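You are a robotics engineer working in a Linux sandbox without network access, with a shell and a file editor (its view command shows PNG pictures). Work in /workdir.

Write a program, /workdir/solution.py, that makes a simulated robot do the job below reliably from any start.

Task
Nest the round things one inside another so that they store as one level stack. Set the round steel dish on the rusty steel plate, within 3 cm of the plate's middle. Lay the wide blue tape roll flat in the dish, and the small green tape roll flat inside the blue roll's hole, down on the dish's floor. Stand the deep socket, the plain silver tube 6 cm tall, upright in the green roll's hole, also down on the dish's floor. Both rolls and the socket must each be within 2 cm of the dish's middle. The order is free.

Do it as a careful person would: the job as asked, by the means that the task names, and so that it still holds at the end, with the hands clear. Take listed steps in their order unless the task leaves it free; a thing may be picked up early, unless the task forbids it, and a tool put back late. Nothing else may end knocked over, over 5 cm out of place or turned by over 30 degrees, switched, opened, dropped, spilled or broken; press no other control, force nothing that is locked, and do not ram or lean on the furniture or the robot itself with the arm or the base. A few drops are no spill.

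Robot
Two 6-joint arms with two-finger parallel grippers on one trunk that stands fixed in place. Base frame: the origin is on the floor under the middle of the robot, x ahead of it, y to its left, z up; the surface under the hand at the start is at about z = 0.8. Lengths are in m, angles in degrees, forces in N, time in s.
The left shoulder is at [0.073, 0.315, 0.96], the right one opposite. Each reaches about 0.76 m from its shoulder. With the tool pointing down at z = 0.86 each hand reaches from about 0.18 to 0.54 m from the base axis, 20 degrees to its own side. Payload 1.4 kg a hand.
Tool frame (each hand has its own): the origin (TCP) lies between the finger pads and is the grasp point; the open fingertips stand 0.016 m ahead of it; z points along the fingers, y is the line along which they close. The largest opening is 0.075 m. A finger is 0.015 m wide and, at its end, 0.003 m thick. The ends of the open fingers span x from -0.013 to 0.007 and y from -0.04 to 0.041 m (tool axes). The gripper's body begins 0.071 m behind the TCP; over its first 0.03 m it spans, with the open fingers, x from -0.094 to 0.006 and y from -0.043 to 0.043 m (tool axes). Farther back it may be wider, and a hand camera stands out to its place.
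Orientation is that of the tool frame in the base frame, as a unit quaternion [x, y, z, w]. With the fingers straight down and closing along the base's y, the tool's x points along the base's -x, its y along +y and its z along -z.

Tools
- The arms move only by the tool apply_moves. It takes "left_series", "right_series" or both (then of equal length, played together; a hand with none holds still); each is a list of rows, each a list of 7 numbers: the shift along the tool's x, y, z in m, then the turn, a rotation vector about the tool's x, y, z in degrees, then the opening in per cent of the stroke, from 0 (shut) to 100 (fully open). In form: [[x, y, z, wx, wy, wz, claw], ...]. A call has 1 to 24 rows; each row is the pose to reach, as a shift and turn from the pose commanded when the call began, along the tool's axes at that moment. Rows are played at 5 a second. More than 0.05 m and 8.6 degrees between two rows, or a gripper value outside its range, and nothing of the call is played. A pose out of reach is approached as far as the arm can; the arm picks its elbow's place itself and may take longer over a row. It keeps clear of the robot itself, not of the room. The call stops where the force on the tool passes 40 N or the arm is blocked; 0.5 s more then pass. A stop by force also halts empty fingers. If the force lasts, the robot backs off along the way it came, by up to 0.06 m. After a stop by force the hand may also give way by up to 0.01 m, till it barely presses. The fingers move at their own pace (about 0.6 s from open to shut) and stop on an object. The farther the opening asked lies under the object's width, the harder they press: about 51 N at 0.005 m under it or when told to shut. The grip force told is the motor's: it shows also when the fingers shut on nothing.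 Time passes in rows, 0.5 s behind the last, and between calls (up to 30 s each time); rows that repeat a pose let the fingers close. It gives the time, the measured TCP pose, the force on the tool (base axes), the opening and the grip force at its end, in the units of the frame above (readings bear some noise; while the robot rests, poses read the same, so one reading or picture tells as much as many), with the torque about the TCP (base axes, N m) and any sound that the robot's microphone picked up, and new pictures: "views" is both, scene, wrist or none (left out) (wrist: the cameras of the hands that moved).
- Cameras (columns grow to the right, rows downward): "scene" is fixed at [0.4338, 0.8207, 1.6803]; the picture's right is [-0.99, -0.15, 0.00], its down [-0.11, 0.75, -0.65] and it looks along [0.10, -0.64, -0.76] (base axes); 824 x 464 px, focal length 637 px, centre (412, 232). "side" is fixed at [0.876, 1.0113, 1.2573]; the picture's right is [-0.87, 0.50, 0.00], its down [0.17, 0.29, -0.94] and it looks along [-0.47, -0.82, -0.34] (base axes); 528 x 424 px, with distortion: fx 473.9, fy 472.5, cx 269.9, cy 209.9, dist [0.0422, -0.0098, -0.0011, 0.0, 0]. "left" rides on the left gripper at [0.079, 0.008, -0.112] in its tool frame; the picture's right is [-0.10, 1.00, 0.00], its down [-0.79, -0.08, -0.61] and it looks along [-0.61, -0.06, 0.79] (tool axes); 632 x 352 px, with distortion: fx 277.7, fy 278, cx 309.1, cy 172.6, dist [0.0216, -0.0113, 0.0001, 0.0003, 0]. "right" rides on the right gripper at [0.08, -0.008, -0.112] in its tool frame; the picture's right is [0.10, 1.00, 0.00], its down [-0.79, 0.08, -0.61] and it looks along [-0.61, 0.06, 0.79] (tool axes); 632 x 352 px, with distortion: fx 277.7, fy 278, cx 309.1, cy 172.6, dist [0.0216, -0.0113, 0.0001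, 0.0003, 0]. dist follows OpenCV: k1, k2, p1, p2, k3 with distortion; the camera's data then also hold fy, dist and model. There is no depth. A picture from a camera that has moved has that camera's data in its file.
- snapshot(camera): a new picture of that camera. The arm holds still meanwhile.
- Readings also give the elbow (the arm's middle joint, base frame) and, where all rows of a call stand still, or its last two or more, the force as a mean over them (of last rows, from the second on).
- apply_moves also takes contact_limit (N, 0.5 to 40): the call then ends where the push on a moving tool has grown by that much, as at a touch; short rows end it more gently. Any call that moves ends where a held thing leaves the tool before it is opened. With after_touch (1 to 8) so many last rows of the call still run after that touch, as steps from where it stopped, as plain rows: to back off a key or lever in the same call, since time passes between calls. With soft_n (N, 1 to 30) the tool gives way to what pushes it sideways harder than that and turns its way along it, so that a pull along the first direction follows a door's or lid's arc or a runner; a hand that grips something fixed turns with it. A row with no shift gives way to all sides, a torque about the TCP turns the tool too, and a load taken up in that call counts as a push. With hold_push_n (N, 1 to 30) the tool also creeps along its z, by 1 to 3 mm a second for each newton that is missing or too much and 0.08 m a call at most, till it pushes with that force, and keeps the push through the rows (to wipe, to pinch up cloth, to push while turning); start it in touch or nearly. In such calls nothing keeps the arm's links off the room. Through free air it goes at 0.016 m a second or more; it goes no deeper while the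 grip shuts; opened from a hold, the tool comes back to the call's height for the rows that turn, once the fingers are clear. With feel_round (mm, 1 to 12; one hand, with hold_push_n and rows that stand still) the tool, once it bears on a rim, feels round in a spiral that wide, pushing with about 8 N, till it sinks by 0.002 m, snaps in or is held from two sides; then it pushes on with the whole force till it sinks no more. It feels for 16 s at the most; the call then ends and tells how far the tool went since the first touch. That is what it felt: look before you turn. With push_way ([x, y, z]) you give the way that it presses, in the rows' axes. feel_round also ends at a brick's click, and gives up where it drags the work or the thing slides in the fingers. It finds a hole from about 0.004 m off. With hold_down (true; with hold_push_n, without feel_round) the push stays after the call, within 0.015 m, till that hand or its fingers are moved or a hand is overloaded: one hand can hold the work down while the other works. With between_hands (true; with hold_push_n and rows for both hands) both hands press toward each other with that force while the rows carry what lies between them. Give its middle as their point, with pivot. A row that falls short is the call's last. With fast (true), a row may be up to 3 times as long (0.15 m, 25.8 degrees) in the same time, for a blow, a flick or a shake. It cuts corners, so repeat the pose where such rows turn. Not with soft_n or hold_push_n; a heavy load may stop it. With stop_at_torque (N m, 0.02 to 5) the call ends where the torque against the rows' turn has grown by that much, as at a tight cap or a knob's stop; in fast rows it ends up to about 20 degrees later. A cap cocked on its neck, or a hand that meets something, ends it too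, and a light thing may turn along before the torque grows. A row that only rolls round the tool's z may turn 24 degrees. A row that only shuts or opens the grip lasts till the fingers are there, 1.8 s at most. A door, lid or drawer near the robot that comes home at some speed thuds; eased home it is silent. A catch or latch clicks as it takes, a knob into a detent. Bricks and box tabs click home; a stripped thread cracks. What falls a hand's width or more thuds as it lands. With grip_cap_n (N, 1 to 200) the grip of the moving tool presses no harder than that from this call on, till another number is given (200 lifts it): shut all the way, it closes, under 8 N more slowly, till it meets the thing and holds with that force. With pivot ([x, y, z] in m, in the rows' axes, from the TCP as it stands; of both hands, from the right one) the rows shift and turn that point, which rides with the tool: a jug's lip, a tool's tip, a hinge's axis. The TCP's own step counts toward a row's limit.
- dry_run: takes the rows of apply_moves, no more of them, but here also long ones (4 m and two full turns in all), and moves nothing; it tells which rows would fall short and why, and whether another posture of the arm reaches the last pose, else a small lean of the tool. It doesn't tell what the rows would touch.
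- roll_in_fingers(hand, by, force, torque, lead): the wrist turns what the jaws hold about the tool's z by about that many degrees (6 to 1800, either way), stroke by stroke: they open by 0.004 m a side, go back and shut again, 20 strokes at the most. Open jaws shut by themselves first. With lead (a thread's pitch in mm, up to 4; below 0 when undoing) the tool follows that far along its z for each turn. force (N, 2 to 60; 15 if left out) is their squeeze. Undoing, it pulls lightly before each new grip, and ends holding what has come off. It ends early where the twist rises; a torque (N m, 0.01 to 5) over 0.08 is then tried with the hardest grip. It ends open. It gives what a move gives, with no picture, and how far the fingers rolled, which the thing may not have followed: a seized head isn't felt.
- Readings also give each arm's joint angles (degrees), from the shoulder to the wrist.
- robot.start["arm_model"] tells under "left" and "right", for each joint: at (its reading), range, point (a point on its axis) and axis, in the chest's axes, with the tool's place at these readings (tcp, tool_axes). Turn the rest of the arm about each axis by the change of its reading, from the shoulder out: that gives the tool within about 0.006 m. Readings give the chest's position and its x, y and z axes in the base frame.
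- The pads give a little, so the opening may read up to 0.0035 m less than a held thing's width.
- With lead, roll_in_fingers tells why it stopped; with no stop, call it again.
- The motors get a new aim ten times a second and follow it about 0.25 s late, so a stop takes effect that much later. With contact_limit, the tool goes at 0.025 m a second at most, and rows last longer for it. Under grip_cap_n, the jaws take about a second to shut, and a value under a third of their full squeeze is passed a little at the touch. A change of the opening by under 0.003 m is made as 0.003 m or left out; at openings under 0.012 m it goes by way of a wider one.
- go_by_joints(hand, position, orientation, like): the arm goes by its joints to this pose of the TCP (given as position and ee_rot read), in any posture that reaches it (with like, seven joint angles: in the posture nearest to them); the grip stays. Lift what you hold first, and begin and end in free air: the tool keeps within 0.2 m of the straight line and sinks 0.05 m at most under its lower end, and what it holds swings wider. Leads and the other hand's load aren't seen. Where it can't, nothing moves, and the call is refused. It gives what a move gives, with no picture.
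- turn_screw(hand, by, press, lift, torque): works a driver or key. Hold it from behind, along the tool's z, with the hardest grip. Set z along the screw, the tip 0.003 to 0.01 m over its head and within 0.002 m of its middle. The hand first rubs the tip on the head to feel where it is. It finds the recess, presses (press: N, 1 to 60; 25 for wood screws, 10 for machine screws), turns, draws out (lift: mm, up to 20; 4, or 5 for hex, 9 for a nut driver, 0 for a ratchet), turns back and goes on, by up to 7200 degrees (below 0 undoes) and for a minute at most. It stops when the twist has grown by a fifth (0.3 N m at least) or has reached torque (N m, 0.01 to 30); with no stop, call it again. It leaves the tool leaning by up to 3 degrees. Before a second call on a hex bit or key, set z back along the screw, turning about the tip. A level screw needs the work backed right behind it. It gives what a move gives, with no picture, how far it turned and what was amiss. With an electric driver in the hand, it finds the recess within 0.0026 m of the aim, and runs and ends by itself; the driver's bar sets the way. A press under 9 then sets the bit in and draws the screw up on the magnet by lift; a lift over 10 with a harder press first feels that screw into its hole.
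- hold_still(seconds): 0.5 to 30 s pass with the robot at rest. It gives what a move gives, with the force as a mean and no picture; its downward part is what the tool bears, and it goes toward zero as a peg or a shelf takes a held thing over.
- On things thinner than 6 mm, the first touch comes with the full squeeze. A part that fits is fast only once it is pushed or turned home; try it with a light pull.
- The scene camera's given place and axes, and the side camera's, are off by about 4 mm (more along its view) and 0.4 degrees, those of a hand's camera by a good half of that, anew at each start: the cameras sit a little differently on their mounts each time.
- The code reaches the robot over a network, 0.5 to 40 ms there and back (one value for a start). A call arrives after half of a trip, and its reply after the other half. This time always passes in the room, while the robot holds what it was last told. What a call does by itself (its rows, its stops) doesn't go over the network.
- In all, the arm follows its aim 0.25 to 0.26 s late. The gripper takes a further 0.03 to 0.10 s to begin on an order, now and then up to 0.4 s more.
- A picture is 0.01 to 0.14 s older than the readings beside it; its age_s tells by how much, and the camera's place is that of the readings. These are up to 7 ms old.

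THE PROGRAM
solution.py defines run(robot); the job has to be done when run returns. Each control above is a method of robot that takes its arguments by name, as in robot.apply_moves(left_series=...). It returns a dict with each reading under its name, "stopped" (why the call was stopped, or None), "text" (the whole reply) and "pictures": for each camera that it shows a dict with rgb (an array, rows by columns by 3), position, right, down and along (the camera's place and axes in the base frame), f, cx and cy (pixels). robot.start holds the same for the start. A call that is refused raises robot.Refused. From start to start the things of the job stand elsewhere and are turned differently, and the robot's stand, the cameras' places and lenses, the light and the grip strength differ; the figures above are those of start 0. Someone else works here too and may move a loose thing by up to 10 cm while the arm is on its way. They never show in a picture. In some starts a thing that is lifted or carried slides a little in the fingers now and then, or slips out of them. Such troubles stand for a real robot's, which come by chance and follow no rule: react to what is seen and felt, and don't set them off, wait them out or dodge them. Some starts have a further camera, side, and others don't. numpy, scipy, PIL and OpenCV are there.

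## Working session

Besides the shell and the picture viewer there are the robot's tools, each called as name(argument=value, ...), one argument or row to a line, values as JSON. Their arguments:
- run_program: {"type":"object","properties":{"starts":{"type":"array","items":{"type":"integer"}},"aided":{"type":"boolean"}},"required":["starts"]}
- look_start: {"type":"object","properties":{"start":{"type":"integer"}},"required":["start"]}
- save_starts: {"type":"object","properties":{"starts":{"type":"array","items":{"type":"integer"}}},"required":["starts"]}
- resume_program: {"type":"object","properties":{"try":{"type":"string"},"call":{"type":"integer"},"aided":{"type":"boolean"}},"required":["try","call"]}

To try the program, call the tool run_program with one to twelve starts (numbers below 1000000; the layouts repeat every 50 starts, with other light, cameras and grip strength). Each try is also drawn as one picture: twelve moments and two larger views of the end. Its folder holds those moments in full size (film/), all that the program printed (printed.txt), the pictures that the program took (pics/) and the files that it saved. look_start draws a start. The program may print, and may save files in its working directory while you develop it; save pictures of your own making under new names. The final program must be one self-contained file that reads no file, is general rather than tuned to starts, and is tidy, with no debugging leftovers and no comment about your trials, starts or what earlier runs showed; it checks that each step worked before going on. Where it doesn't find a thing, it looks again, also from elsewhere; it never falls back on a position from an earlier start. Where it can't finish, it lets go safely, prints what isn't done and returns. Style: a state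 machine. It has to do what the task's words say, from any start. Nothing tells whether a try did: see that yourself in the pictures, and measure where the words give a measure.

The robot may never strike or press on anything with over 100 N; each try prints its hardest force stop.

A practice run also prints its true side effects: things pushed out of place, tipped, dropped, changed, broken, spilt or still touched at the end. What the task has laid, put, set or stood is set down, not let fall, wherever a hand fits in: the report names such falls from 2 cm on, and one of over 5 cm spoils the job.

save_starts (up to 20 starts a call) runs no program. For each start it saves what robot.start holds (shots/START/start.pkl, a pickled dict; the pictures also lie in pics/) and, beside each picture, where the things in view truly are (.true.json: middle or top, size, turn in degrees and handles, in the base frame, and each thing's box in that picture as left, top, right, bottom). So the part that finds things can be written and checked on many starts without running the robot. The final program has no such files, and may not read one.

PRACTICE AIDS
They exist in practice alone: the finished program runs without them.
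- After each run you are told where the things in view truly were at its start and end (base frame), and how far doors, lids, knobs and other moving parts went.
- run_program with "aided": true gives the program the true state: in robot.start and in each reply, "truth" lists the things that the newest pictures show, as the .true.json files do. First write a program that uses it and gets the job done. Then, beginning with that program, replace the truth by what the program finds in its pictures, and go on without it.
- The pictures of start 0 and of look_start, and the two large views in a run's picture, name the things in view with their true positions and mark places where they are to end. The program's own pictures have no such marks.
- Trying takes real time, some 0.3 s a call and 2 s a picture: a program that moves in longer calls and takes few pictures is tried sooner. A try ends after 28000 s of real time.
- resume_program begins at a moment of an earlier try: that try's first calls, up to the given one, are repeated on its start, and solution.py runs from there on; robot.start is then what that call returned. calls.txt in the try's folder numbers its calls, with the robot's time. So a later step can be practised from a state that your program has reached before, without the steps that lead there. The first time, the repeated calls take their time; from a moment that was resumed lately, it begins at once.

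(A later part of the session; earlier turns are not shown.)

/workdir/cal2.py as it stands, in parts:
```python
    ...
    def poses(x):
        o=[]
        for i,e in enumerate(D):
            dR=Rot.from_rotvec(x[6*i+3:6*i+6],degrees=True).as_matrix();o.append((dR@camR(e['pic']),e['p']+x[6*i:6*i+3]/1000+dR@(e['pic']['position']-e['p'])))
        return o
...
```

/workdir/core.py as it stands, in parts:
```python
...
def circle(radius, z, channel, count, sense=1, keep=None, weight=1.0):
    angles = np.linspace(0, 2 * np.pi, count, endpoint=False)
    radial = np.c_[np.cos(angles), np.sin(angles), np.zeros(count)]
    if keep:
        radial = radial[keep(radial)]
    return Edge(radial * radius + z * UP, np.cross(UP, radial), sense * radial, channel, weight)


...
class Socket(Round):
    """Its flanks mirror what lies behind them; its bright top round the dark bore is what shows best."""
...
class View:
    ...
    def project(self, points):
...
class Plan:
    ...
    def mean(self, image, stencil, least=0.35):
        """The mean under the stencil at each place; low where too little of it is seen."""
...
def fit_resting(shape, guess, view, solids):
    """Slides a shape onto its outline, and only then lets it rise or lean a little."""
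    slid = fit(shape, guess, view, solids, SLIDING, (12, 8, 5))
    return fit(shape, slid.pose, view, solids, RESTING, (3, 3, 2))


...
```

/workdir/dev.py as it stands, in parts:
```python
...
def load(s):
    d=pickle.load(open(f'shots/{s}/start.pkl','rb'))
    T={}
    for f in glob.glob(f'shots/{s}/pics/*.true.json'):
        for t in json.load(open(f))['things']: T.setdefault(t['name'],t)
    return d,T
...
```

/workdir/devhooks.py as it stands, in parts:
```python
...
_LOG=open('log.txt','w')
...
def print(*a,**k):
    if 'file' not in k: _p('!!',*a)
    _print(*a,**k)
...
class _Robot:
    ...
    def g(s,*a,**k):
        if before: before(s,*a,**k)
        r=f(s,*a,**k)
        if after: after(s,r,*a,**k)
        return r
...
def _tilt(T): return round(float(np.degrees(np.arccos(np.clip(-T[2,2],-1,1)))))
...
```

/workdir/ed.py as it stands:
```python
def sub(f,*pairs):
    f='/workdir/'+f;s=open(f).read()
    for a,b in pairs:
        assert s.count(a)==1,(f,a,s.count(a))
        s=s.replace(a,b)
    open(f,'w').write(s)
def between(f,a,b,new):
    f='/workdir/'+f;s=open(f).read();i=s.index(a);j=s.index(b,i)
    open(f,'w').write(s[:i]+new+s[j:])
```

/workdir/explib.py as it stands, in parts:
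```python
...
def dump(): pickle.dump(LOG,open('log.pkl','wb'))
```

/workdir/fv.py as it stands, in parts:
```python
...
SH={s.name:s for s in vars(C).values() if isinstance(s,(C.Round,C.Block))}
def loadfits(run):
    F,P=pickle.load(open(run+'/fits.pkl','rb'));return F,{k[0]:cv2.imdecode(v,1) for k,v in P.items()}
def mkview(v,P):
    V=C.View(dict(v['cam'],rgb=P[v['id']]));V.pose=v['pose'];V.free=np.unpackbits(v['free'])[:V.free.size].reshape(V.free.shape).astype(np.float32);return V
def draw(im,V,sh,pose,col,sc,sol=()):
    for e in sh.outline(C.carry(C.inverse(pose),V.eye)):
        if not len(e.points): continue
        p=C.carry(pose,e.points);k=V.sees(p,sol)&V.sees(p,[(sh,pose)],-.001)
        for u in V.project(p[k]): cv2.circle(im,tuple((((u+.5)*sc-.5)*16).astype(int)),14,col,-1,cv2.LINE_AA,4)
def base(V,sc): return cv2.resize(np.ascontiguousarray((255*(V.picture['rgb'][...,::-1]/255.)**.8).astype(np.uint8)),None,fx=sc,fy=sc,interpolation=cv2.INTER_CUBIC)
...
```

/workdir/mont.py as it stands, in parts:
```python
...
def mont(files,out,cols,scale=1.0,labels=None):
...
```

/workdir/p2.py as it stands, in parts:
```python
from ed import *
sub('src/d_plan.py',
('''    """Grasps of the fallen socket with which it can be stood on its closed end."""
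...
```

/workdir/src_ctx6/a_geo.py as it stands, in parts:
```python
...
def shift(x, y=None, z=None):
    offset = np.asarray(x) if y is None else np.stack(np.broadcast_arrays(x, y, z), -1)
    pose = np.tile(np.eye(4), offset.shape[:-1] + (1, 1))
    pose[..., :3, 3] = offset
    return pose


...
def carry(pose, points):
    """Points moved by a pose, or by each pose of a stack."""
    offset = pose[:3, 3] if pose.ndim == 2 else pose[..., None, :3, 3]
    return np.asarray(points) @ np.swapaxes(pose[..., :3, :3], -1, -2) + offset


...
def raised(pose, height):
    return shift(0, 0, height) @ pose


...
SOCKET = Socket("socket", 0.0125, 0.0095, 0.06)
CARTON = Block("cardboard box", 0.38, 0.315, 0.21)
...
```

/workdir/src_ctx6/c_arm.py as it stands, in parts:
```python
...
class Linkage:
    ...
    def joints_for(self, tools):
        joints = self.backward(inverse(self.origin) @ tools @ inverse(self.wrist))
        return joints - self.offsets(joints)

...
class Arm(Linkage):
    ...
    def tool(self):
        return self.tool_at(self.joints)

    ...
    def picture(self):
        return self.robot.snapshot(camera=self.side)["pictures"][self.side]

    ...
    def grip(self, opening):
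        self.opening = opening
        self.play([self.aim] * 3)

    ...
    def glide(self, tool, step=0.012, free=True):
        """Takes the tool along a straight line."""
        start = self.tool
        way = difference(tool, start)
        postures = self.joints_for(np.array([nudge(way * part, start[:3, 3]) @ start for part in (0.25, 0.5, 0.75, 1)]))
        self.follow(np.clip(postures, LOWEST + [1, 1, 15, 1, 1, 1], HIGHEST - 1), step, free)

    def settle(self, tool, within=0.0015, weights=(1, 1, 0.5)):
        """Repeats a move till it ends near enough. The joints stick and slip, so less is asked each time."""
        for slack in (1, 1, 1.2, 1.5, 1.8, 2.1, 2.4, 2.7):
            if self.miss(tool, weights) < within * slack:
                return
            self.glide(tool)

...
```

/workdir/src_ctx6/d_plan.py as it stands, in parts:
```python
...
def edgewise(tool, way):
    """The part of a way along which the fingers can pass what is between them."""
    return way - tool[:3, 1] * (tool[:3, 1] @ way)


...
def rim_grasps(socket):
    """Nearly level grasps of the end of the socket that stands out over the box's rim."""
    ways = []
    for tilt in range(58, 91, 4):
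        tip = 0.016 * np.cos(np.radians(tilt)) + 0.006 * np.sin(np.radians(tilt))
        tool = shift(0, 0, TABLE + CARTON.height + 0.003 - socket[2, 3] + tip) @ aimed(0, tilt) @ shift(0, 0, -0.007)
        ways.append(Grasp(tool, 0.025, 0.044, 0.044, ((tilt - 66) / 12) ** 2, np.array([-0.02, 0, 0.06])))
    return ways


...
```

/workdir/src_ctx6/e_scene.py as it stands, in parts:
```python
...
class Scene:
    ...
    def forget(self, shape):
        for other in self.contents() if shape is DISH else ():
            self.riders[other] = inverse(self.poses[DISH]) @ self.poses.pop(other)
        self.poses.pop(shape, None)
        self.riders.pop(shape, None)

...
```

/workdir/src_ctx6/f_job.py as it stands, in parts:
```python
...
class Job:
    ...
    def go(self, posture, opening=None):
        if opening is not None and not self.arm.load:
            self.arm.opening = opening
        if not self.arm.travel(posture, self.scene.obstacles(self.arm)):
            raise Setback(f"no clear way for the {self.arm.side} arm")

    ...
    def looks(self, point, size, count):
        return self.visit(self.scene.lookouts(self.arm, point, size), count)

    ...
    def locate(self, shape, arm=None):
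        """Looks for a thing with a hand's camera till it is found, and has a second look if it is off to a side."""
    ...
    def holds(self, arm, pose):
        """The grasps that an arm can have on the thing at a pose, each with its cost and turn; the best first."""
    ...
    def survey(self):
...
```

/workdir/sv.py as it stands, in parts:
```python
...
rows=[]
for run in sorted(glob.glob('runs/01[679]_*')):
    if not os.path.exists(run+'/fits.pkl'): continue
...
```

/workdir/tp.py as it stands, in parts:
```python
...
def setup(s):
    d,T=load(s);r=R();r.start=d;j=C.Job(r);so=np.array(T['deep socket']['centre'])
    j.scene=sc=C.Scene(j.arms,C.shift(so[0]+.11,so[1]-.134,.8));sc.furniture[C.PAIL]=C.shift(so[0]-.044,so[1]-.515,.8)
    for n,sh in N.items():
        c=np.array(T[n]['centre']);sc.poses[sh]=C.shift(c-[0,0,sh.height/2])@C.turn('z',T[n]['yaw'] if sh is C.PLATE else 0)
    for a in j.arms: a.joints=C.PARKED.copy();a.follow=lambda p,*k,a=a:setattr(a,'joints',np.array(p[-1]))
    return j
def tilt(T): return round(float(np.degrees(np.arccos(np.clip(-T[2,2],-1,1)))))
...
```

```bash
cd /workdir && cat > t9.py <<'E'
from tp import *
rg=C.rim_grasps
for s in (22,10,7,39,6,1,3,5,0):
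    j=setup(s);j.thing=C.SOCKET;sc=j.scene;pose=sc.poses[C.SOCKET];o=[]
    for dx,dz in ((0,.06),(0,.055),(-.006,.055),(-.012,.06),(-.02,.06)):
        C.rim_grasps=lambda p:[C.replace(g,exit=np.array([dx,0,dz])) for g in rg(p)]
        h=j.holds(j.arms[0],pose)
        o.append('%d:%.1f J3 %.0f'%(tilt(h[0][1].tool),h[0][0],j.arms[0].joints_for(C.shift(h[0][1].exit)@pose@h[0][2]@h[0][1].tool)[2]) if h else '-')
    print(s,pose[:2,3]*1000,o)
E
python3 t9.py
```

```text
22 [618.  65.] ['66:2.5 J3 67', '66:2.5 J3 69', '66:2.5 J3 71', '66:2.5 J3 72', '66:2.5 J3 74']
10 [618. 115.] ['66:2.5 J3 74', '66:2.5 J3 75', '66:2.4 J3 77', '66:2.4 J3 78', '66:2.4 J3 80']
7 [668.  65.] ['70:2.9 J3 55', '70:2.9 J3 57', '66:2.8 J3 49', '66:2.8 J3 50', '66:2.7 J3 55']
39 [668. 115.] ['66:2.7 J3 53', '66:2.7 J3 55', '66:2.6 J3 58', '66:2.6 J3 59', '66:2.6 J3 63']
6 [668. 165.] ['66:2.6 J3 60', '66:2.6 J3 61', '66:2.6 J3 64', '66:2.5 J3 65', '66:2.5 J3 68']
1 [718.  65.] ['78:4.2 J3 47', '74:4.0 J3 36', '74:3.7 J3 41', '74:3.6 J3 43', '74:3.5 J3 49']
3 [718. 115.] ['74:3.5 J3 46', '74:3.5 J3 48', '70:3.4 J3 40', '70:3.2 J3 42', '70:3.1 J3 48']
5 [718.  15.] ['82:5.2 J3 43', '78:5.1 J3 32', '78:4.6 J3 38', '78:4.4 J3 41', '78:4.2 J3 47']
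0 [768.  65.] ['-', '86:8.2 J3 27', '86:6.9 J3 35', '86:6.6 J3 39', '82:5.8 J3 34']
```

```bash
cd /workdir && python3 - <<'E'
from ed import *
sub('src/d_plan.py',
("""    \"\"\"Nearly level grasps of the end of the socket that stands out over the box's rim.\"\"\"
    ways = []
    for tilt in range(58, 91, 4):
""","""    \"\"\"Nearly level grasps of the socket's end over the box's rim, with a lift as straight as the reach allows.\"\"\"
    ways = []
    for tilt, slant in itertools.product(range(58, 91, 4), (0, 0.007, 0.02)):
"""),
("""((tilt - 66) / 12) ** 2, np.array([-0.02, 0, 0.06])))""","""((tilt - 66) / 12) ** 2 + 300 * slant, np.array([-slant, 0, 0.058])))"""))
E
cat > x_boxdrop.py <<'E'

def run(robot):
    r=_Robot(robot);j=Job(r);_S['job']=j;data=[]
    try:
        j.survey();j.thing=SOCKET;arm=j.arms[0];sc=j.scene;rng=np.random.default_rng(int(sc.edge*1e6))
        for k in range(5):
            j.locate(SOCKET,arm);pose=sc.poses[SOCKET];cost,g,pick=j.holds(arm,pose)[0];hold=pick@g.tool;tool=pose@hold;back=edgewise(tool,g.exit)
            j.go(arm.joints_for(shift(back)@tool),g.opening);arm.settle(shift(.55*back)@tool);arm.glide(tool);arm.settle(tool);arm.grip(0.)
            w=arm.width;h=rng.uniform(.03,.055);arm.glide(shift(g.exit*h/.058)@arm.tool);z=arm.tool[2,3]-tool[2,3];arm.opening=.04;arm.glide(raised(arm.tool,.015));arm.grip(.05)
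            sc.forget(SOCKET);ids=[]
            for v in j.looks(carry(pose,[0,0,.03]),.03,3): ids.append(v.picture['id']);data.append(dict(id=v.picture['id'],pose=v.pose,free=np.packbits(v.free>0),cam={k:x for k,x in v.picture.items() if k!='rgb'},png=cv2.imencode('.png',v.picture['rgb'])[1],truth=_S['truth'][SOCKET],before=pose,carton=sc.furniture[CARTON],drop=k))
            t=_S['truth'][SOCKET];print('drop',k,'exit',g.exit*1000,'tilt',_tilt(tool),'w',w,'h %.0f'%(z*1000),'->',t['centre'],t['yaw'],t['tilt'])
            if t['tilt']>5: break
    except Exception: print(_tb.format_exc())
    _LOG.close();_pk.dump(data,open('drop.pkl','wb'))
E
./build.sh devhooks.py x_boxdrop.py
```

```text
(no output)
```

run_program(
  starts=[72,107,60,51,50,56],
  aided=true,
)

```text
start 72: the program ran to its end; ended at 114 s after 53 calls; force stops 0; side effects: none; picture: runs/022_start72/film.png
truly, at the start (base frame, m): steel parts dish middle [0.476, 0.327, 0.821], turned 171.0 degrees; steel plate middle [0.317, 0.083, 0.806], turned -128.0 degrees; masking tape middle [0.418, -0.224, 0.812], turned -89.0 degrees; insulating tape middle [0.699, 0.182, 0.809], turned 108.0 degrees; deep socket middle [0.618, 0.065, 0.994], turned -90.0 degrees; drift punch middle [0.575, -0.178, 0.976], turned -70.0 degrees; red pail middle [0.574, -0.45, 0.98], turned -90.0 degrees; ball bearing race middle [0.56, -0.118, 0.97], turned -90.0 degrees; rusty 11 mm combination wrench middle [0.618, -0.195, 0.968], turned -2.0 degrees; 9 mm combination wrench middle [0.613, -0.165, 0.968], turned -10.0 degrees; spark plug box middle [0.657, -0.179, 0.986], turned -60.0 degrees; steel case lid middle [0.617, -0.068, 0.961], turned to -0.0 degrees (shut 0.0, open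 100.0); rusty 11 mm combination wrench middle [0.553, 0.002, 0.968], turned -88.0 degrees; 3/8 in combination wrench middle [0.57, 0.001, 0.975], turned -76.0 degrees; perforated steel strip middle [0.652, -0.491, 1.027], turned -92.0 degrees; 10 mm combination wrench middle [0.585, 0.011, 0.968], turned -94.0 degrees
truly, at the end (base frame, m): steel parts dish middle [0.476, 0.327, 0.821], turned 171.0 degrees; steel plate middle [0.317, 0.083, 0.806], turned -128.0 degrees; masking tape middle [0.418, -0.224, 0.812], turned -89.0 degrees; insulating tape middle [0.699, 0.182, 0.809], turned 108.0 degrees; deep socket middle [0.615, 0.064, 0.994], turned -94.0 degrees; rivet tin middle [0.62, 0.0, 0.982], turned -82.0 degrees; 10 mm combination wrench middle [0.585, 0.011, 0.968], turned -94.0 degrees; 3/8 in combination wrench middle [0.57, 0.001, 0.975], turned -76.0 degrees; tied cable coil middle [0.7, -0.015, 1.048], turned -81.0 degrees; rusty 11 mm combination wrench middle [0.553, 0.002, 0.968], turned -88.0 degrees; orange lot tag middle [0.663, -0.071, 1.015], its own corners [[0.672, -0.033, 1.067], [0.625, -0.089, 0.966], [0.654, -0.11, 0.964], [0.703, -0.051, 1.063]], 72% lying open; steel case lid middle [0.617, -0.068, 0.961], turned to -0.0 degrees (shut 0.0, open 100.0); filter box middle [0.796, 0.031, 0.921], turned -90.0 degrees; steel tool case middle [0.617, -0.068, 0.881], turned -90.0 degrees; 9 mm combination wrench middle [0.613, -0.165, 0.968], turned -10.0 degrees; toggle clamp middle [0.855, 0.016, 1.079], turned -80.0 degrees
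truly, parts that move: steel case lid turns from 0 (shut) to 100 (open) degrees: -0 at the start, -0 to -0 on the way, -0 at the end; pail handle turns from 0 (shut) to 237 (open) degrees: -0 at the start, -0 to -0 on the way, -0 at the end
Traceback (most recent call last):
  File "solution.py", line 1832, in run
    w=arm.width;h=rng.uniform(.03,.055);arm.glide(shift(g.exit*h/.058)@arm.tool);z=arm.tool[2,3]-tool[2,3];arm.opening=.04;arm.glide(raised(arm.tool,.015));arm.grip(.05)
                                        ~~~~~~~~~^^^^^^^^^^^^^^^^^^^^^^^^^^^^^^^
  File "solution.py", line 1772, in g
    r=f(s,*a,**k)
  File "solution.py", line 875, in glide
    self.follow(np.clip(postures, LOWEST + [1, 1, 15, 1, 1, 1], HIGHEST - 1), step, free)
    ~~~~~~~~~~~^^^^^^^^^^^^^^^^^^^^^^^^^^^^^^^^^^^^^^^^^^^^^^^^^^^^^^^^^^^^^^^^^^^^^^^^^^
  File "solution.py", line 858, in follow
    self.play(aims)
    ~~~~~~~~~^^^^^^
  File "solution.py", line 1772, in g
    r=f(s,*a,**k)
  File "solution.py", line 819, in play
    raise Setback(f"the {self.side} arm stopped: {reply['stopped']}")
<run_path>.Setback: the left arm stopped: stopped in row 7 (left hand): the held thing left the tool; the commanded pose is now the measured one

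start 107: the program ran to its end; ended at 168 s after 78 calls; force stops 0; side effects: spark socket tipped; deep socket was let fall 2 cm into its place; picture: runs/022_start107/film.png
truly, at the start (base frame, m): steel parts dish middle [0.517, 0.34, 0.821], turned -37.0 degrees; steel plate middle [0.43, 0.022, 0.806], turned 51.0 degrees; masking tape middle [0.369, -0.195, 0.812], turned 35.0 degrees; insulating tape middle [0.733, 0.239, 0.809], turned 71.0 degrees; deep socket middle [0.668, 0.065, 0.994], turned -90.0 degrees; drift punch middle [0.625, -0.178, 0.976], turned -70.0 degrees; red pail middle [0.624, -0.45, 0.98], turned -90.0 degrees; ball bearing race middle [0.61, -0.118, 0.97], turned -90.0 degrees; rusty 11 mm combination wrench middle [0.668, -0.195, 0.968], turned -2.0 degrees; 9 mm combination wrench middle [0.663, -0.165, 0.968], turned -10.0 degrees; steel tool case middle [0.667, -0.068, 0.881], turned -90.0 degrees; spark plug box middle [0.707, -0.179, 0.986], turned -60.0 degrees; rusty 11 mm combination wrench middle [0.603, 0.002, 0.968], turned -88.0 degrees; steel case lid middle [0.667, -0.068, 0.961], turned to -0.0 degrees (shut 0.0, open 100.0); 3/8 in combination wrench middle [0.62, 0.001, 0.975], turned -76.0 degrees
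truly, at the end (base frame, m): steel parts dish middle [0.517, 0.34, 0.821], turned -37.0 degrees; steel plate middle [0.43, 0.022, 0.806], turned 51.0 degrees; masking tape middle [0.369, -0.195, 0.812], turned 35.0 degrees; insulating tape middle [0.733, 0.239, 0.809], turned 71.0 degrees; deep socket middle [0.693, 0.072, 0.976], turned -91.0 degrees; rivet tin middle [0.67, 0.0, 0.982], turned -82.0 degrees; 10 mm combination wrench middle [0.634, 0.012, 0.968], turned -93.0 degrees; 3/8 in combination wrench middle [0.619, 0.001, 0.975], turned -76.0 degrees; tied cable coil middle [0.75, -0.015, 1.048], turned -81.0 degrees; rusty 11 mm combination wrench middle [0.603, 0.002, 0.968], turned -88.0 degrees; orange lot tag middle [0.713, -0.071, 1.015], its own corners [[0.722, -0.033, 1.067], [0.675, -0.089, 0.966], [0.704, -0.11, 0.964], [0.753, -0.051, 1.063]], 72% lying open; steel case lid middle [0.667, -0.068, 0.961], turned to -0.0 degrees (shut 0.0, open 100.0); ball bearing race middle [0.61, -0.118, 0.97], turned -90.0 degrees; filter box middle [0.846, 0.031, 0.921], turned -90.0 degrees; steel tool case middle [0.667, -0.068, 0.881], turned -90.0 degrees; toggle clamp middle [0.905, 0.016, 1.079], turned -80.0 degrees
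truly, parts that move: steel case lid turns from 0 (shut) to 100 (open) degrees: -0 at the start, -0 to -0 on the way, -0 at the end; pail handle turns from 0 (shut) to 237 (open) degrees: -0 at the start, -0 to -0 on the way, -0 at the end
drop 0 exit [ 0.  0. 58.] tilt 70 w 0.0224 h 23 -> [0.664, 0.066, 0.994] -90.0 0
drop 1 exit [ 0.  0. 58.] tilt 70 w 0.0224 h 46 -> [0.662, 0.068, 0.994] -90.0 0
drop 2 exit [ 0.  0. 58.] tilt 70 w 0.0224 h 26 -> [0.693, 0.072, 0.976] -91.0 91

start 60: the program ran to its end; ended at 164 s after 75 calls; force stops 0; side effects: spark socket tipped; deep socket was let fall 4 cm into its place; picture: runs/022_start60/film.png
truly, at the start (base frame, m): steel parts dish middle [0.399, 0.377, 0.821], turned -23.0 degrees; steel plate middle [0.314, 0.025, 0.806], turned -173.0 degrees; masking tape middle [0.285, -0.183, 0.812], turned 102.0 degrees; insulating tape middle [0.699, 0.309, 0.809], turned -104.0 degrees; deep socket middle [0.618, 0.115, 0.994], turned -90.0 degrees; drift punch middle [0.575, -0.128, 0.976], turned -70.0 degrees; ball bearing race middle [0.56, -0.068, 0.97], turned -90.0 degrees; rusty 11 mm combination wrench middle [0.618, -0.145, 0.968], turned -2.0 degrees; red pail middle [0.574, -0.4, 0.98], turned -90.0 degrees; 9 mm combination wrench middle [0.613, -0.115, 0.968], turned -10.0 degrees; spark plug box middle [0.657, -0.129, 0.986], turned -60.0 degrees; rusty 11 mm combination wrench middle [0.553, 0.052, 0.968], turned -88.0 degrees; 10 mm combination wrench middle [0.585, 0.061, 0.968], turned -94.0 degrees; 3/8 in combination wrench middle [0.57, 0.051, 0.975], turned -76.0 degrees; steel case lid middle [0.617, -0.018, 0.961], turned to -0.0 degrees (shut 0.0, open 100.0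); rivet tin middle [0.62, 0.05, 0.982], turned -82.0 degrees
truly, at the end (base frame, m): steel parts dish middle [0.399, 0.377, 0.821], turned -23.0 degrees; steel plate middle [0.314, 0.025, 0.806], turned -173.0 degrees; masking tape middle [0.285, -0.183, 0.812], turned 102.0 degrees; insulating tape middle [0.699, 0.309, 0.809], turned -104.0 degrees; deep socket middle [0.651, 0.118, 0.976], turned -93.0 degrees; rivet tin middle [0.62, 0.05, 0.982], turned -82.0 degrees; 10 mm combination wrench middle [0.584, 0.062, 0.968], turned -93.0 degrees; 3/8 in combination wrench middle [0.57, 0.051, 0.975], turned -76.0 degrees; tied cable coil middle [0.7, 0.035, 1.048], turned -81.0 degrees; rusty 11 mm combination wrench middle [0.553, 0.052, 0.968], turned -88.0 degrees; orange lot tag middle [0.663, -0.021, 1.015], its own corners [[0.672, 0.017, 1.067], [0.625, -0.039, 0.966], [0.654, -0.06, 0.964], [0.703, -0.001, 1.063]], 72% lying open; steel case lid middle [0.617, -0.018, 0.961], turned to -0.0 degrees (shut 0.0, open 100.0); ball bearing race middle [0.56, -0.068, 0.97], turned -90.0 degrees; filter box middle [0.796, 0.081, 0.921], turned -90.0 degrees; toggle clamp middle [0.855, 0.066, 1.079], turned -80.0 degrees; steel tool case middle [0.617, -0.018, 0.881], turned -90.0 degrees
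truly, parts that move: steel case lid turns from 0 (shut) to 100 (open) degrees: -0 at the start, -0 to -0 on the way, -0 at the end; pail handle turns from 0 (shut) to 237 (open) degrees: -0 at the start, -0 to -0 on the way, -0 at the end
drop 0 exit [ 0.  0. 58.] tilt 66 w 0.0226 h 28 -> [0.615, 0.118, 0.994] -81.0 0
drop 1 exit [ 0.  0. 58.] tilt 66 w 0.0223 h 20 -> [0.611, 0.119, 0.994] -81.0 0
drop 2 exit [ 0.  0. 58.] tilt 66 w 0.0223 h 28 -> [0.651, 0.118, 0.976] -93.0 90

start 51: the program ran to its end; ended at 174 s after 82 calls; force stops 0; side effects: spark socket tipped; deep socket was let fall 4 cm into its place; picture: runs/022_start51/film.png
truly, at the start (base frame, m): steel parts dish middle [0.423, 0.243, 0.821], turned -42.0 degrees; steel plate middle [0.439, -0.015, 0.806], turned -94.0 degrees; masking tape middle [0.469, -0.205, 0.812], turned -26.0 degrees; insulating tape middle [0.621, 0.205, 0.809], turned -112.0 degrees; deep socket middle [0.718, 0.065, 0.994], turned -90.0 degrees; drift punch middle [0.675, -0.178, 0.976], turned -70.0 degrees; red pail middle [0.674, -0.45, 0.98], turned -90.0 degrees; ball bearing race middle [0.66, -0.118, 0.97], turned -90.0 degrees; rusty 11 mm combination wrench middle [0.718, -0.195, 0.968], turned -2.0 degrees; 9 mm combination wrench middle [0.713, -0.165, 0.968], turned -10.0 degrees; pail handle middle [0.628, -0.581, 1.023], turned to -0.0 degrees (shut 0.0, open 237.0); spark plug box middle [0.757, -0.179, 0.986], turned -60.0 degrees; steel tool case middle [0.717, -0.068, 0.881], turned -90.0 degrees; rusty 11 mm combination wrench middle [0.653, 0.002, 0.968], turned -88.0 degrees; steel case lid middle [0.717, -0.068, 0.961], turned to -0.0 degrees (shut 0.0,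 open 100.0); 3/8 in combination wrench middle [0.67, 0.001, 0.975], turned -76.0 degrees
truly, at the end (base frame, m): steel parts dish middle [0.436, 0.194, 0.821], turned -42.0 degrees; steel plate middle [0.439, -0.015, 0.806], turned -94.0 degrees; masking tape middle [0.469, -0.205, 0.812], turned -26.0 degrees; insulating tape middle [0.621, 0.205, 0.809], turned -112.0 degrees; deep socket middle [0.743, 0.072, 0.976], turned -93.0 degrees; rivet tin middle [0.72, 0.0, 0.982], turned -82.0 degrees; 10 mm combination wrench middle [0.682, 0.012, 0.968], turned -92.0 degrees; 3/8 in combination wrench middle [0.67, 0.001, 0.975], turned -76.0 degrees; tied cable coil middle [0.8, -0.015, 1.048], turned -81.0 degrees; rusty 11 mm combination wrench middle [0.653, 0.002, 0.968], turned -88.0 degrees; orange lot tag middle [0.763, -0.071, 1.015], its own corners [[0.772, -0.033, 1.067], [0.725, -0.089, 0.966], [0.754, -0.11, 0.964], [0.803, -0.051, 1.063]], 72% lying open; steel case lid middle [0.717, -0.068, 0.961], turned to -0.0 degrees (shut 0.0, open 100.0); ball bearing race middle [0.66, -0.118, 0.97], turned -90.0 degrees; toggle clamp middle [0.955, 0.016, 1.079], turned -80.0 degrees; filter box middle [0.896, 0.031, 0.921], turned -90.0 degrees; 9 mm combination wrench middle [0.713, -0.165, 0.968], turned -10.0 degrees
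truly, parts that move: pail handle turns from 0 (shut) to 237 (open) degrees: -0 at the start, -0 to -0 on the way, -0 at the end; steel case lid turns from 0 (shut) to 100 (open) degrees: -0 at the start, -0 to -0 on the way, -0 at the end
drop 0 exit [ 0.  0. 58.] tilt 74 w 0.0223 h 42 -> [0.714, 0.067, 0.994] -89.0 0
drop 1 exit [ 0.  0. 58.] tilt 74 w 0.0224 h 27 -> [0.709, 0.068, 0.994] -88.0 0
drop 2 exit [ 0.  0. 58.] tilt 74 w 0.0223 h 45 -> [0.743, 0.072, 0.976] -93.0 91

start 50: the program ran to its end; ended at 118 s after 55 calls; force stops 0; side effects: spark socket tipped; deep socket was let fall 3 cm into its place; picture: runs/022_start50/film.png
truly, at the start (base frame, m): steel parts dish middle [0.593, 0.346, 0.821], turned -159.0 degrees; steel plate middle [0.568, -0.032, 0.806], turned 57.0 degrees; masking tape middle [0.469, -0.299, 0.812], turned -59.0 degrees; insulating tape middle [0.755, 0.196, 0.809], turned -165.0 degrees; deep socket middle [0.768, 0.065, 0.994], turned -90.0 degrees; drift punch middle [0.725, -0.178, 0.976], turned -70.0 degrees; red pail middle [0.724, -0.45, 0.98], turned -90.0 degrees; ball bearing race middle [0.71, -0.118, 0.97], turned -90.0 degrees; rusty 11 mm combination wrench middle [0.768, -0.195, 0.968], turned -2.0 degrees; 9 mm combination wrench middle [0.763, -0.165, 0.968], turned -10.0 degrees; pail handle middle [0.678, -0.581, 1.023], turned to -0.0 degrees (shut 0.0, open 237.0); rusty 11 mm combination wrench middle [0.703, 0.002, 0.968], turned -88.0 degrees; spark plug box middle [0.807, -0.179, 0.986], turned -60.0 degrees; steel case lid middle [0.767, -0.068, 0.961], turned to -0.0 degrees (shut 0.0, open 100.0); 3/8 in combination wrench middle [0.72, 0.001, 0.975], turned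 -76.0 degrees
truly, at the end (base frame, m): steel parts dish middle [0.593, 0.346, 0.821], turned -159.0 degrees; steel plate middle [0.568, -0.032, 0.806], turned 57.0 degrees; masking tape middle [0.469, -0.299, 0.812], turned -59.0 degrees; insulating tape middle [0.755, 0.196, 0.809], turned -165.0 degrees; deep socket middle [0.801, 0.072, 0.976], turned -91.0 degrees; rivet tin middle [0.77, 0.0, 0.982], turned -82.0 degrees; 10 mm combination wrench middle [0.735, 0.011, 0.968], turned -94.0 degrees; 3/8 in combination wrench middle [0.72, 0.001, 0.975], turned -76.0 degrees; tied cable coil middle [0.85, -0.015, 1.048], turned -81.0 degrees; rusty 11 mm combination wrench middle [0.703, 0.002, 0.968], turned -88.0 degrees; orange lot tag middle [0.813, -0.071, 1.015], its own corners [[0.822, -0.033, 1.067], [0.775, -0.089, 0.966], [0.804, -0.11, 0.964], [0.853, -0.051, 1.063]], 72% lying open; steel case lid middle [0.767, -0.068, 0.961], turned to -0.0 degrees (shut 0.0, open 100.0); ball bearing race middle [0.71, -0.118, 0.97], turned -90.0 degrees; filter box middle [0.946, 0.031, 0.921], turned -90.0 degrees; toggle clamp middle [1.005, 0.016, 1.079], turned -80.0 degrees; 9 mm combination wrench middle [0.763, -0.165, 0.968], turned -10.0 degrees
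truly, parts that move: pail handle turns from 0 (shut) to 237 (open) degrees: -0 at the start, -0 to -0 on the way, -0 at the end; steel case lid turns from 0 (shut) to 100 (open) degrees: -0 at the start, -0 to -0 on the way, -0 at the end
drop 0 exit [-7.  0. 58.] tilt 86 w 0.0231 h 35 -> [0.801, 0.072, 0.976] -91.0 90

start 56: the program ran to its end; ended at 167 s after 76 calls; force stops 0; side effects: spark socket tipped; spark socket was dropped, not set down; deep socket was let fall 6 cm into its place; picture: runs/022_start56/film.png
truly, at the start (base frame, m): steel parts dish middle [0.36, 0.412, 0.821], turned 0.0 degrees; steel plate middle [0.371, 0.053, 0.806], turned -60.0 degrees; masking tape middle [0.33, -0.161, 0.812], turned -3.0 degrees; insulating tape middle [0.75, 0.268, 0.809], turned 63.0 degrees; deep socket middle [0.668, 0.165, 0.994], turned -90.0 degrees; rusty 11 mm combination wrench middle [0.603, 0.102, 0.968], turned -88.0 degrees; 3/8 in combination wrench middle [0.62, 0.101, 0.975], turned -76.0 degrees; 10 mm combination wrench middle [0.635, 0.111, 0.968], turned -94.0 degrees; red pail middle [0.624, -0.35, 0.98], turned -90.0 degrees; bit brace middle [0.658, -0.315, 0.963], turned 32.0 degrees; rivet tin middle [0.67, 0.1, 0.982], turned -82.0 degrees; screw jack middle [0.665, -0.428, 0.921], turned -90.0 degrees; steel tool case middle [0.667, 0.032, 0.881], turned -90.0 degrees; steel case lid middle [0.667, 0.032, 0.961], turned to -0.0 degrees (shut 0.0, open 100.0); ball bearing race middle [0.61, -0.018, 0.97], turned -90.0 degrees; drift punch middle [0.625, -0.078, 0.976], turned -70.0 degrees
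truly, at the end (base frame, m): steel parts dish middle [0.36, 0.412, 0.821], turned 0.0 degrees; steel plate middle [0.371, 0.053, 0.806], turned -60.0 degrees; masking tape middle [0.375, -0.199, 0.812], turned -4.0 degrees; insulating tape middle [0.75, 0.268, 0.809], turned 63.0 degrees; deep socket middle [0.696, 0.174, 0.976], turned -89.0 degrees; rivet tin middle [0.67, 0.1, 0.982], turned -82.0 degrees; tied cable coil middle [0.75, 0.085, 1.048], turned -81.0 degrees; 10 mm combination wrench middle [0.633, 0.112, 0.968], turned -93.0 degrees; 3/8 in combination wrench middle [0.62, 0.101, 0.975], turned -76.0 degrees; rusty 11 mm combination wrench middle [0.603, 0.102, 0.968], turned -88.0 degrees; orange lot tag middle [0.713, 0.029, 1.015], its own corners [[0.722, 0.067, 1.067], [0.675, 0.011, 0.966], [0.704, -0.01, 0.964], [0.753, 0.049, 1.063]], 72% lying open; steel case lid middle [0.667, 0.032, 0.961], turned to -0.0 degrees (shut 0.0, open 100.0); ball bearing race middle [0.61, -0.018, 0.97], turned -90.0 degrees; toggle clamp middle [0.905, 0.116, 1.079], turned -80.0 degrees; filter box middle [0.846, 0.131, 0.921], turned -90.0 degrees; 9 mm combination wrench middle [0.663, -0.065, 0.968], turned -10.0 degrees
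truly, parts that move: steel case lid turns from 0 (shut) to 100 (open) degrees: -0 at the start, -0 to -0 on the way, -0 at the end; pail handle turns from 0 (shut) to 237 (open) degrees: -0 at the start, -0 to -0 on the way, -0 at the end
drop 0 exit [ 0.  0. 58.] tilt 66 w 0.0231 h 34 -> [0.665, 0.166, 0.994] -81.0 0
drop 1 exit [ 0.  0. 58.] tilt 66 w 0.0224 h 46 -> [0.661, 0.166, 0.994] -82.0 0
drop 2 exit [ 0.  0. 58.] tilt 66 w 0.0224 h 45 -> [0.696, 0.174, 0.976] -89.0 91
```

```bash
cd /workdir && python3 - <<'E'
from ed import *
sub('src/d_plan.py',
("""    for tilt, slant in itertools.product(range(58, 91, 4), (0, 0.007, 0.02)):
""","""    for tilt, lift in itertools.product(range(58, 91, 4), np.array([(2, 0, 56), (0, 0, 48), (-12, 0, 48)]) / 1000):
"""),
("""((tilt - 66) / 12) ** 2 + 300 * slant, np.array([-slant, 0, 0.058])))""","""((tilt - 66) / 12) ** 2 + 400 * (0.002 - lift[0]), lift))"""))
E
./build.sh devhooks.py; cat > t9.py <<'E'
from tp import *
for s in (22,10,7,39,6,1,3,5,0):
    j=setup(s);j.thing=C.SOCKET;sc=j.scene;o=[]
    for dx in (0,.004,.008):
        pose=C.shift(dx,0,0)@sc.poses[C.SOCKET];h=j.holds(j.arms[0],pose)
        o.append('%d:%.1f %s J3 %.0f'%(tilt(h[0][1].tool),h[0][0],h[0][1].exit*1000,j.arms[0].joints_for(C.shift(h[0][1].exit)@pose@h[0][2]@h[0][1].tool)[2]) if h else '-')
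    print(s,pose[:2,3]*1000,o)
E
python3 t9.py; sed -i "s/runs\/01\[679\]_\*/runs\/0[12][1679]_*/" sv.py; python3 sv.py | head -9; python3 - <<'E'
import pickle
for r in pickle.load(open('/workdir/sv.pkl','rb')):
    if r[0]=='box' and not r[1] and ((r[2] and r[3]<.92) or (not r[2] and r[3]>.78)): print(r[2],'%.2f %.2f'%r[3:5],r[5],*r[6:8],'%.0f %.2f'%r[8:])
E
```

```text
22 [626.  65.] ['66:2.5 [ 2.  0. 56.] J3 68', '66:2.5 [ 2.  0. 56.] J3 66', '66:2.6 [ 2.  0. 56.] J3 65']
10 [626. 115.] ['66:2.5 [ 2.  0. 56.] J3 74', '66:2.5 [ 2.  0. 56.] J3 73', '66:2.5 [ 2.  0. 56.] J3 72']
7 [676.  65.] ['70:2.9 [ 2.  0. 56.] J3 55', '70:2.9 [ 2.  0. 56.] J3 53', '70:3.0 [ 2.  0. 56.] J3 51']
39 [676. 115.] ['66:2.7 [ 2.  0. 56.] J3 54', '66:2.8 [ 2.  0. 56.] J3 52', '66:2.8 [ 2.  0. 56.] J3 49']
6 [676. 165.] ['66:2.6 [ 2.  0. 56.] J3 60', '66:2.6 [ 2.  0. 56.] J3 58', '66:2.7 [ 2.  0. 56.] J3 56']
1 [726.  65.] ['78:4.2 [ 2.  0. 56.] J3 47', '78:4.3 [ 2.  0. 56.] J3 44', '78:4.4 [ 2.  0. 56.] J3 41']
3 [726. 115.] ['74:3.5 [ 2.  0. 56.] J3 46', '74:3.6 [ 2.  0. 56.] J3 44', '74:3.8 [ 2.  0. 56.] J3 41']
5 [726.  15.] ['82:5.2 [ 2.  0. 56.] J3 43', '82:5.4 [ 2.  0. 56.] J3 40', '82:5.6 [ 2.  0. 56.] J3 37']
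0 [776.  65.] ['86:8.1 [ 0.  0. 48.] J3 31', '86:12.2 [-12.   0.  48.] J3 39', '86:12.5 [-12.   0.  48.] J3 35']
bench hand True 162 [0.4  0.69 0.73 0.77 0.83 0.88 0.93]
bench hand False 147 [0.02 0.13 0.21 0.32 0.41 0.55 0.75]
bench fixed True 6 [0.82 0.83 0.89 0.9  0.91 0.92 0.92]
bench fixed False 96 [0.27 0.36 0.49 0.52 0.59 0.71 0.85]
dish hand True 40 [0.87 0.88 0.9  0.92 0.93 0.98 0.99]
dish hand False 47 [0.2  0.25 0.32 0.38 0.47 0.54 0.59]
dish fixed False 42 [0.38 0.42 0.48 0.53 0.56 0.68 0.73]
box hand True 37 [0.57 0.71 0.95 0.98 1.   1.   1.  ]
box hand False 222 [0.08 0.19 0.42 0.51 0.63 0.78 0.9 ]
True 0.78 0.56 [(28, 32), (0, 0), (25, 32), (3, 3), (3, 3)] 011_start1 145 4 0.28
False 0.86 0.42 [(15, 17), (0, 0), (16, 19), (3, 3), (0, 0)] 016_start69 159 134 0.29
False 0.78 0.39 [(11, 16), (0, 0), (15, 17), (2, 4), (0, 0)] 016_start69 240 388 0.29
False 0.89 0.45 [(18, 19), (0, 0), (16, 19), (3, 4), (1, 1)] 016_start69 303 388 0.28
False 0.82 0.45 [(15, 19), (0, 0), (16, 19), (3, 4), (1, 1)] 016_start69 355 388 0.28
False 0.81 0.49 [(18, 20), (0, 0), (13, 21), (2, 4), (0, 0)] 016_start69 365 412 0.24
False 0.86 0.25 [(10, 11), (0, 0), (8, 10), (0, 0), (3, 4)] 016_start69 365 376 0.24
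False 0.79 0.41 [(16, 17), (0, 0), (11, 17), (2, 4), (1, 1)] 016_start69 409 387 0.28
False 0.82 0.41 [(15, 17), (0, 0), (14, 17), (2, 4), (1, 1)] 016_start69 459 387 0.28
False 0.90 0.40 [(14, 17), (0, 0), (16, 17), (2, 3), (0, 0)] 016_start69 520 388 0.28
True 0.85 0.75 [(22, 32), (0, 0), (28, 32), (1, 3), (3, 3)] 016_start76 143 6 0.30
False 0.79 0.75 [(24, 32), (0, 0), (24, 32), (4, 4), (3, 3)] 019_start107 188 236 0.42
True 0.73 0.75 [(22, 32), (0, 0), (24, 32), (3, 4), (3, 4)] 019_start118 148 2 0.29
True 0.63 0.75 [(17, 32), (0, 0), (19, 32), (2, 4), (4, 4)] 021_start118 141 2 0.29
True 0.77 0.75 [(22, 32), (0, 0), (25, 32), (3, 3), (3, 3)] 021_start82 133 4 0.30
True 0.91 0.75 [(26, 32), (0, 0), (32, 32), (3, 3), (3, 3)] 021_start83 152 4 0.29
True 0.57 0.75 [(20, 32), (0, 0), (21, 32), (4, 4), (4, 4)] 021_start86 143 3 0.28
```

```bash
cd /workdir && python3 - <<'E'
import pickle
for r in pickle.load(open('/workdir/sv.pkl','rb')):
    if r[0]=='bench' and not r[1] and ((not r[2] and r[3]>.55) or (r[2] and r[3]<.68)): print(r[2],'%.2f %.2f'%r[3:5],r[5],*r[6:8],'%.0f %.2f'%r[8:])
E
cat > zk.py <<'E'
from fv import *
import core as C
ims=[]
for a in sys.argv[1:]:
    run,i=a.split(':');F,P=loadfits('runs/'+run);i=int(i)
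    f=max((f for f in F if f['views'][0]['id']==i and f['name']=='socket'),key=lambda f:f['share']-10*(np.linalg.norm(C.carry(f['pose'],[0,0,.03])-f['truth']['centre'])>.015)*('F' not in os.environ))
    V=mkview(f['views'][0],P);sc=7;im=base(V,sc);im0=im.copy();draw(im,V,C.SOCKET,f['pose'],(0,255,0),sc,[(SH[n],p) for n,p in f['solids']]);draw(im,V,C.SOCKET,f['guess'],(0,0,255),sc,[(SH[n],p) for n,p in f['solids']])
    u,v=(V.project(C.carry(f['pose'],[[0,0,.055]]))[0]*sc).astype(int);pad=lambda x:np.pad(x,((200,200),(200,200),(0,0)))[v:v+400,u:u+400];ims+=[pad(im0),pad(im)]
mont(ims,'v/a.png',4,1,[a for a in sys.argv[1:] for _ in 'ab'])
E
python3 zk.py 021_start118:141 021_start86:143 021_start82:133 019_start118:148
```

```text
False 0.75 0.52 [(25, 32), (0, 0), (1, 32), (0, 2), (1, 2)] 011_start1 176 207 0.33
False 0.66 0.64 [(25, 32), (0, 0), (1, 32), (2, 8), (1, 8)] 011_start1 176 179 0.30
False 0.73 0.26 [(11, 16), (0, 0), (0, 17), (0, 0), (1, 1)] 011_start1 178 163 0.34
True 0.66 1.00 [(30, 32), (8, 15), (30, 32), (4, 20), (5, 20)] 011_start1 182 1 0.21
False 0.70 0.52 [(24, 32), (0, 0), (0, 32), (1, 2), (0, 2)] 011_start1 182 208 0.34
False 0.61 0.64 [(23, 32), (0, 0), (0, 32), (3, 8), (1, 8)] 011_start1 182 179 0.31
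False 0.73 0.52 [(26, 32), (0, 0), (1, 32), (0, 1), (1, 2)] 011_start1 186 209 0.34
False 0.66 0.64 [(25, 32), (0, 0), (0, 32), (3, 8), (1, 8)] 011_start1 186 180 0.31
True 0.40 0.94 [(16, 32), (0, 14), (15, 32), (6, 20), (8, 20)] 016_start52 198 5 0.25
False 0.55 0.38 [(9, 14), (0, 0), (7, 13), (4, 20), (0, 0)] 019_start118 236 292 0.22
True 0.68 0.94 [(24, 32), (6, 14), (24, 32), (3, 20), (1, 20)] 019_start118 260 2 0.20
```

View /workdir/v/a.png

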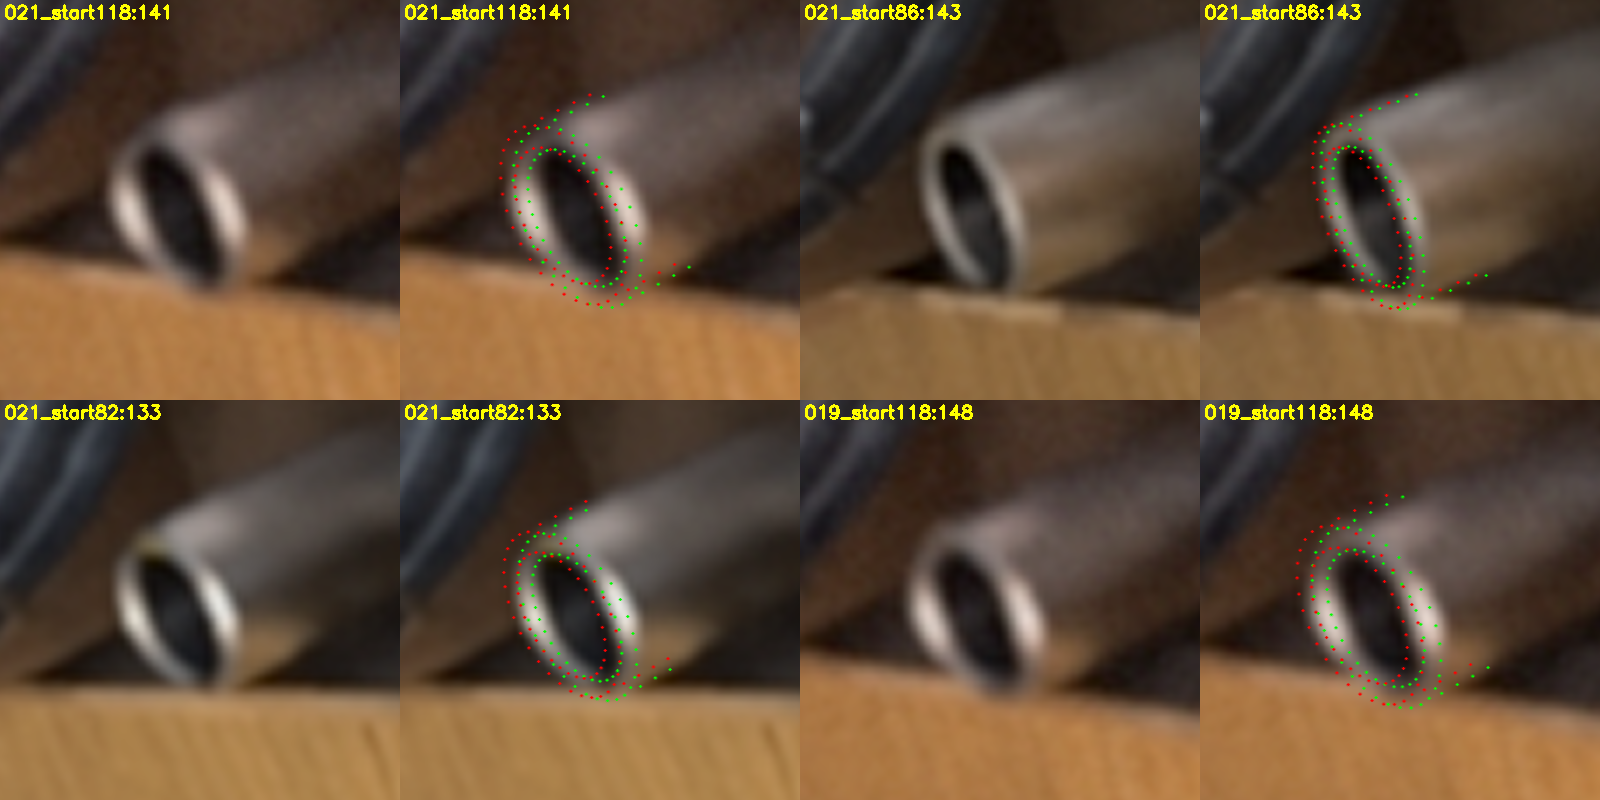

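```bash
cd /workdir && cat > sr.py <<'E'
from fv import *
import core as C,itertools
from multiprocessing import Pool
D=[]
for run in sorted(glob.glob('runs/0[12][1679]_*')):
    if not os.path.exists(run+'/fits.pkl') or run[5:8]=='011': continue
    F,P=loadfits(run);seen=set()
    for f in F:
        v=f['views'][0];t=f['truth']
        if f['name']!='socket' or f['kind']!='fit' or not t or P[v['id']].shape[1]!=632: continue
        ok=np.linalg.norm((C.carry(f['pose'],[0,0,.03])-t['centre']))<.012 and t['tilt']<10
        if (ok and (v['id'] in seen or len(seen)>6)) or (not ok and f['share']<.5): continue
        if ok: seen.add(v['id'])
        z=f['pose'][2,3];D.append(('box' if z>.9 else 'dish' if z>.815 else 'bench',ok,mkview(v,P),f['guess'],[(SH[n],p) for n,p in f['solids']],t))
def mk(ro,ri,dz):
    class S(C.Round):
        def outline(self,eye):
            e=C.Socket.outline(self,eye);e[0]=C.circle(ro,self.height,'any',32)
            if e[2].channel=='dark': e[2]=C.circle(ri,self.height-dz,'dark',32)
            return e
    return S('socket',.0125,.0095,.06)
def ev(a):
    S=mk(*a);R={}
    for w,ok,V,g,sol,t in D:
        f=C.fit_resting(S,g,V,sol);R.setdefault((w,ok),[]).append((f.share,*(C.carry(f.pose,[0,0,.03])-t['centre'])*1000))
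    return a,R
if __name__=='__main__':
    print(len(D))
    for a,R in Pool(4).imap(ev,[(.0125,.0095,0),(.012,.0095,0),(.012,.009,0),(.0117,.009,0),(.0117,.0085,0),(.0114,.009,0),(.0114,.0085,0),(.012,.0085,0)]):
        print(a,*('%s %s %s|'%(k[0],'T' if k[1] else 'F',np.percentile(np.array(R[k])[:,0],[0,10,50] if k[1] else [90,100]).round(2)) for k in sorted(R)),'z',np.array(R['bench',True])[:,3].mean().round(1),np.array(R['box',True])[:,3].mean().round(1))
E
nproc; time python3 sr.py
```

```text
2
243
Still running in the background as job /tmp/bash_jobs.1000/b7dc02aed7c5 (pid 7795).
```

```bash
cd /workdir && kill -- -$(cat /tmp/bash_jobs.1000/b7dc02aed7c5/pid); sed -i 's/Pool(4).imap(ev,/map(ev,/' sr.py; time timeout 300 python3 sr.py
```

```text
243
(0.0125, 0.0095, 0) bench F [0.55 0.55]| bench T [0.4  0.76 0.82]| box F [0.78 0.9 ]| box T [0.57 0.8  0.98]| dish F [0.54 0.54]| z -1.4 -0.4
(0.012, 0.0095, 0) bench F [0.55 0.56]| bench T [0.44 0.79 0.85]| box F [0.76 0.89]| box T [0.47 0.57 0.95]| dish F [0.48 0.48]| z -0.9 0.1
(0.012, 0.009, 0) bench F [0.57 0.57]| bench T [0.4  0.77 0.82]| box F [0.76 0.91]| box T [0.78 0.86 0.96]| dish F [0.48 0.48]| z -0.1 0.5
(0.0117, 0.009, 0) bench F [0.57 0.58]| bench T [0.68 0.78 0.84]| box F [0.72 0.87]| box T [0.57 0.77 0.94]| dish F [0.48 0.48]| z 0.1 0.5
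(0.0117, 0.0085, 0) bench F [0.56 0.57]| bench T [0.57 0.65 0.78]| box F [0.71 0.92]| box T [0.71 0.77 0.9 ]| dish F [0.48 0.48]| z 0.1 0.7
(0.0114, 0.009, 0) bench F [0.57 0.6 ]| bench T [0.56 0.71 0.81]| box F [0.7  0.87]| box T [0.61 0.69 0.8 ]| dish F [0.42 0.42]| z 0.2 0.3
(0.0114, 0.0085, 0) bench F [0.57 0.59]| bench T [0.48 0.58 0.72]| box F [0.7  0.89]| box T [0.63 0.7  0.79]| dish F [0.43 0.43]| z 0.2 0.3
(0.012, 0.0085, 0) bench F [0.57 0.61]| bench T [0.55 0.67 0.76]| box F [0.72 0.92]| box T [0.79 0.83 0.94]| dish F [0.49 0.49]| z 0.0 0.8
real	1m17.862s
user	1m15.892s
sys	0m0.919s
```

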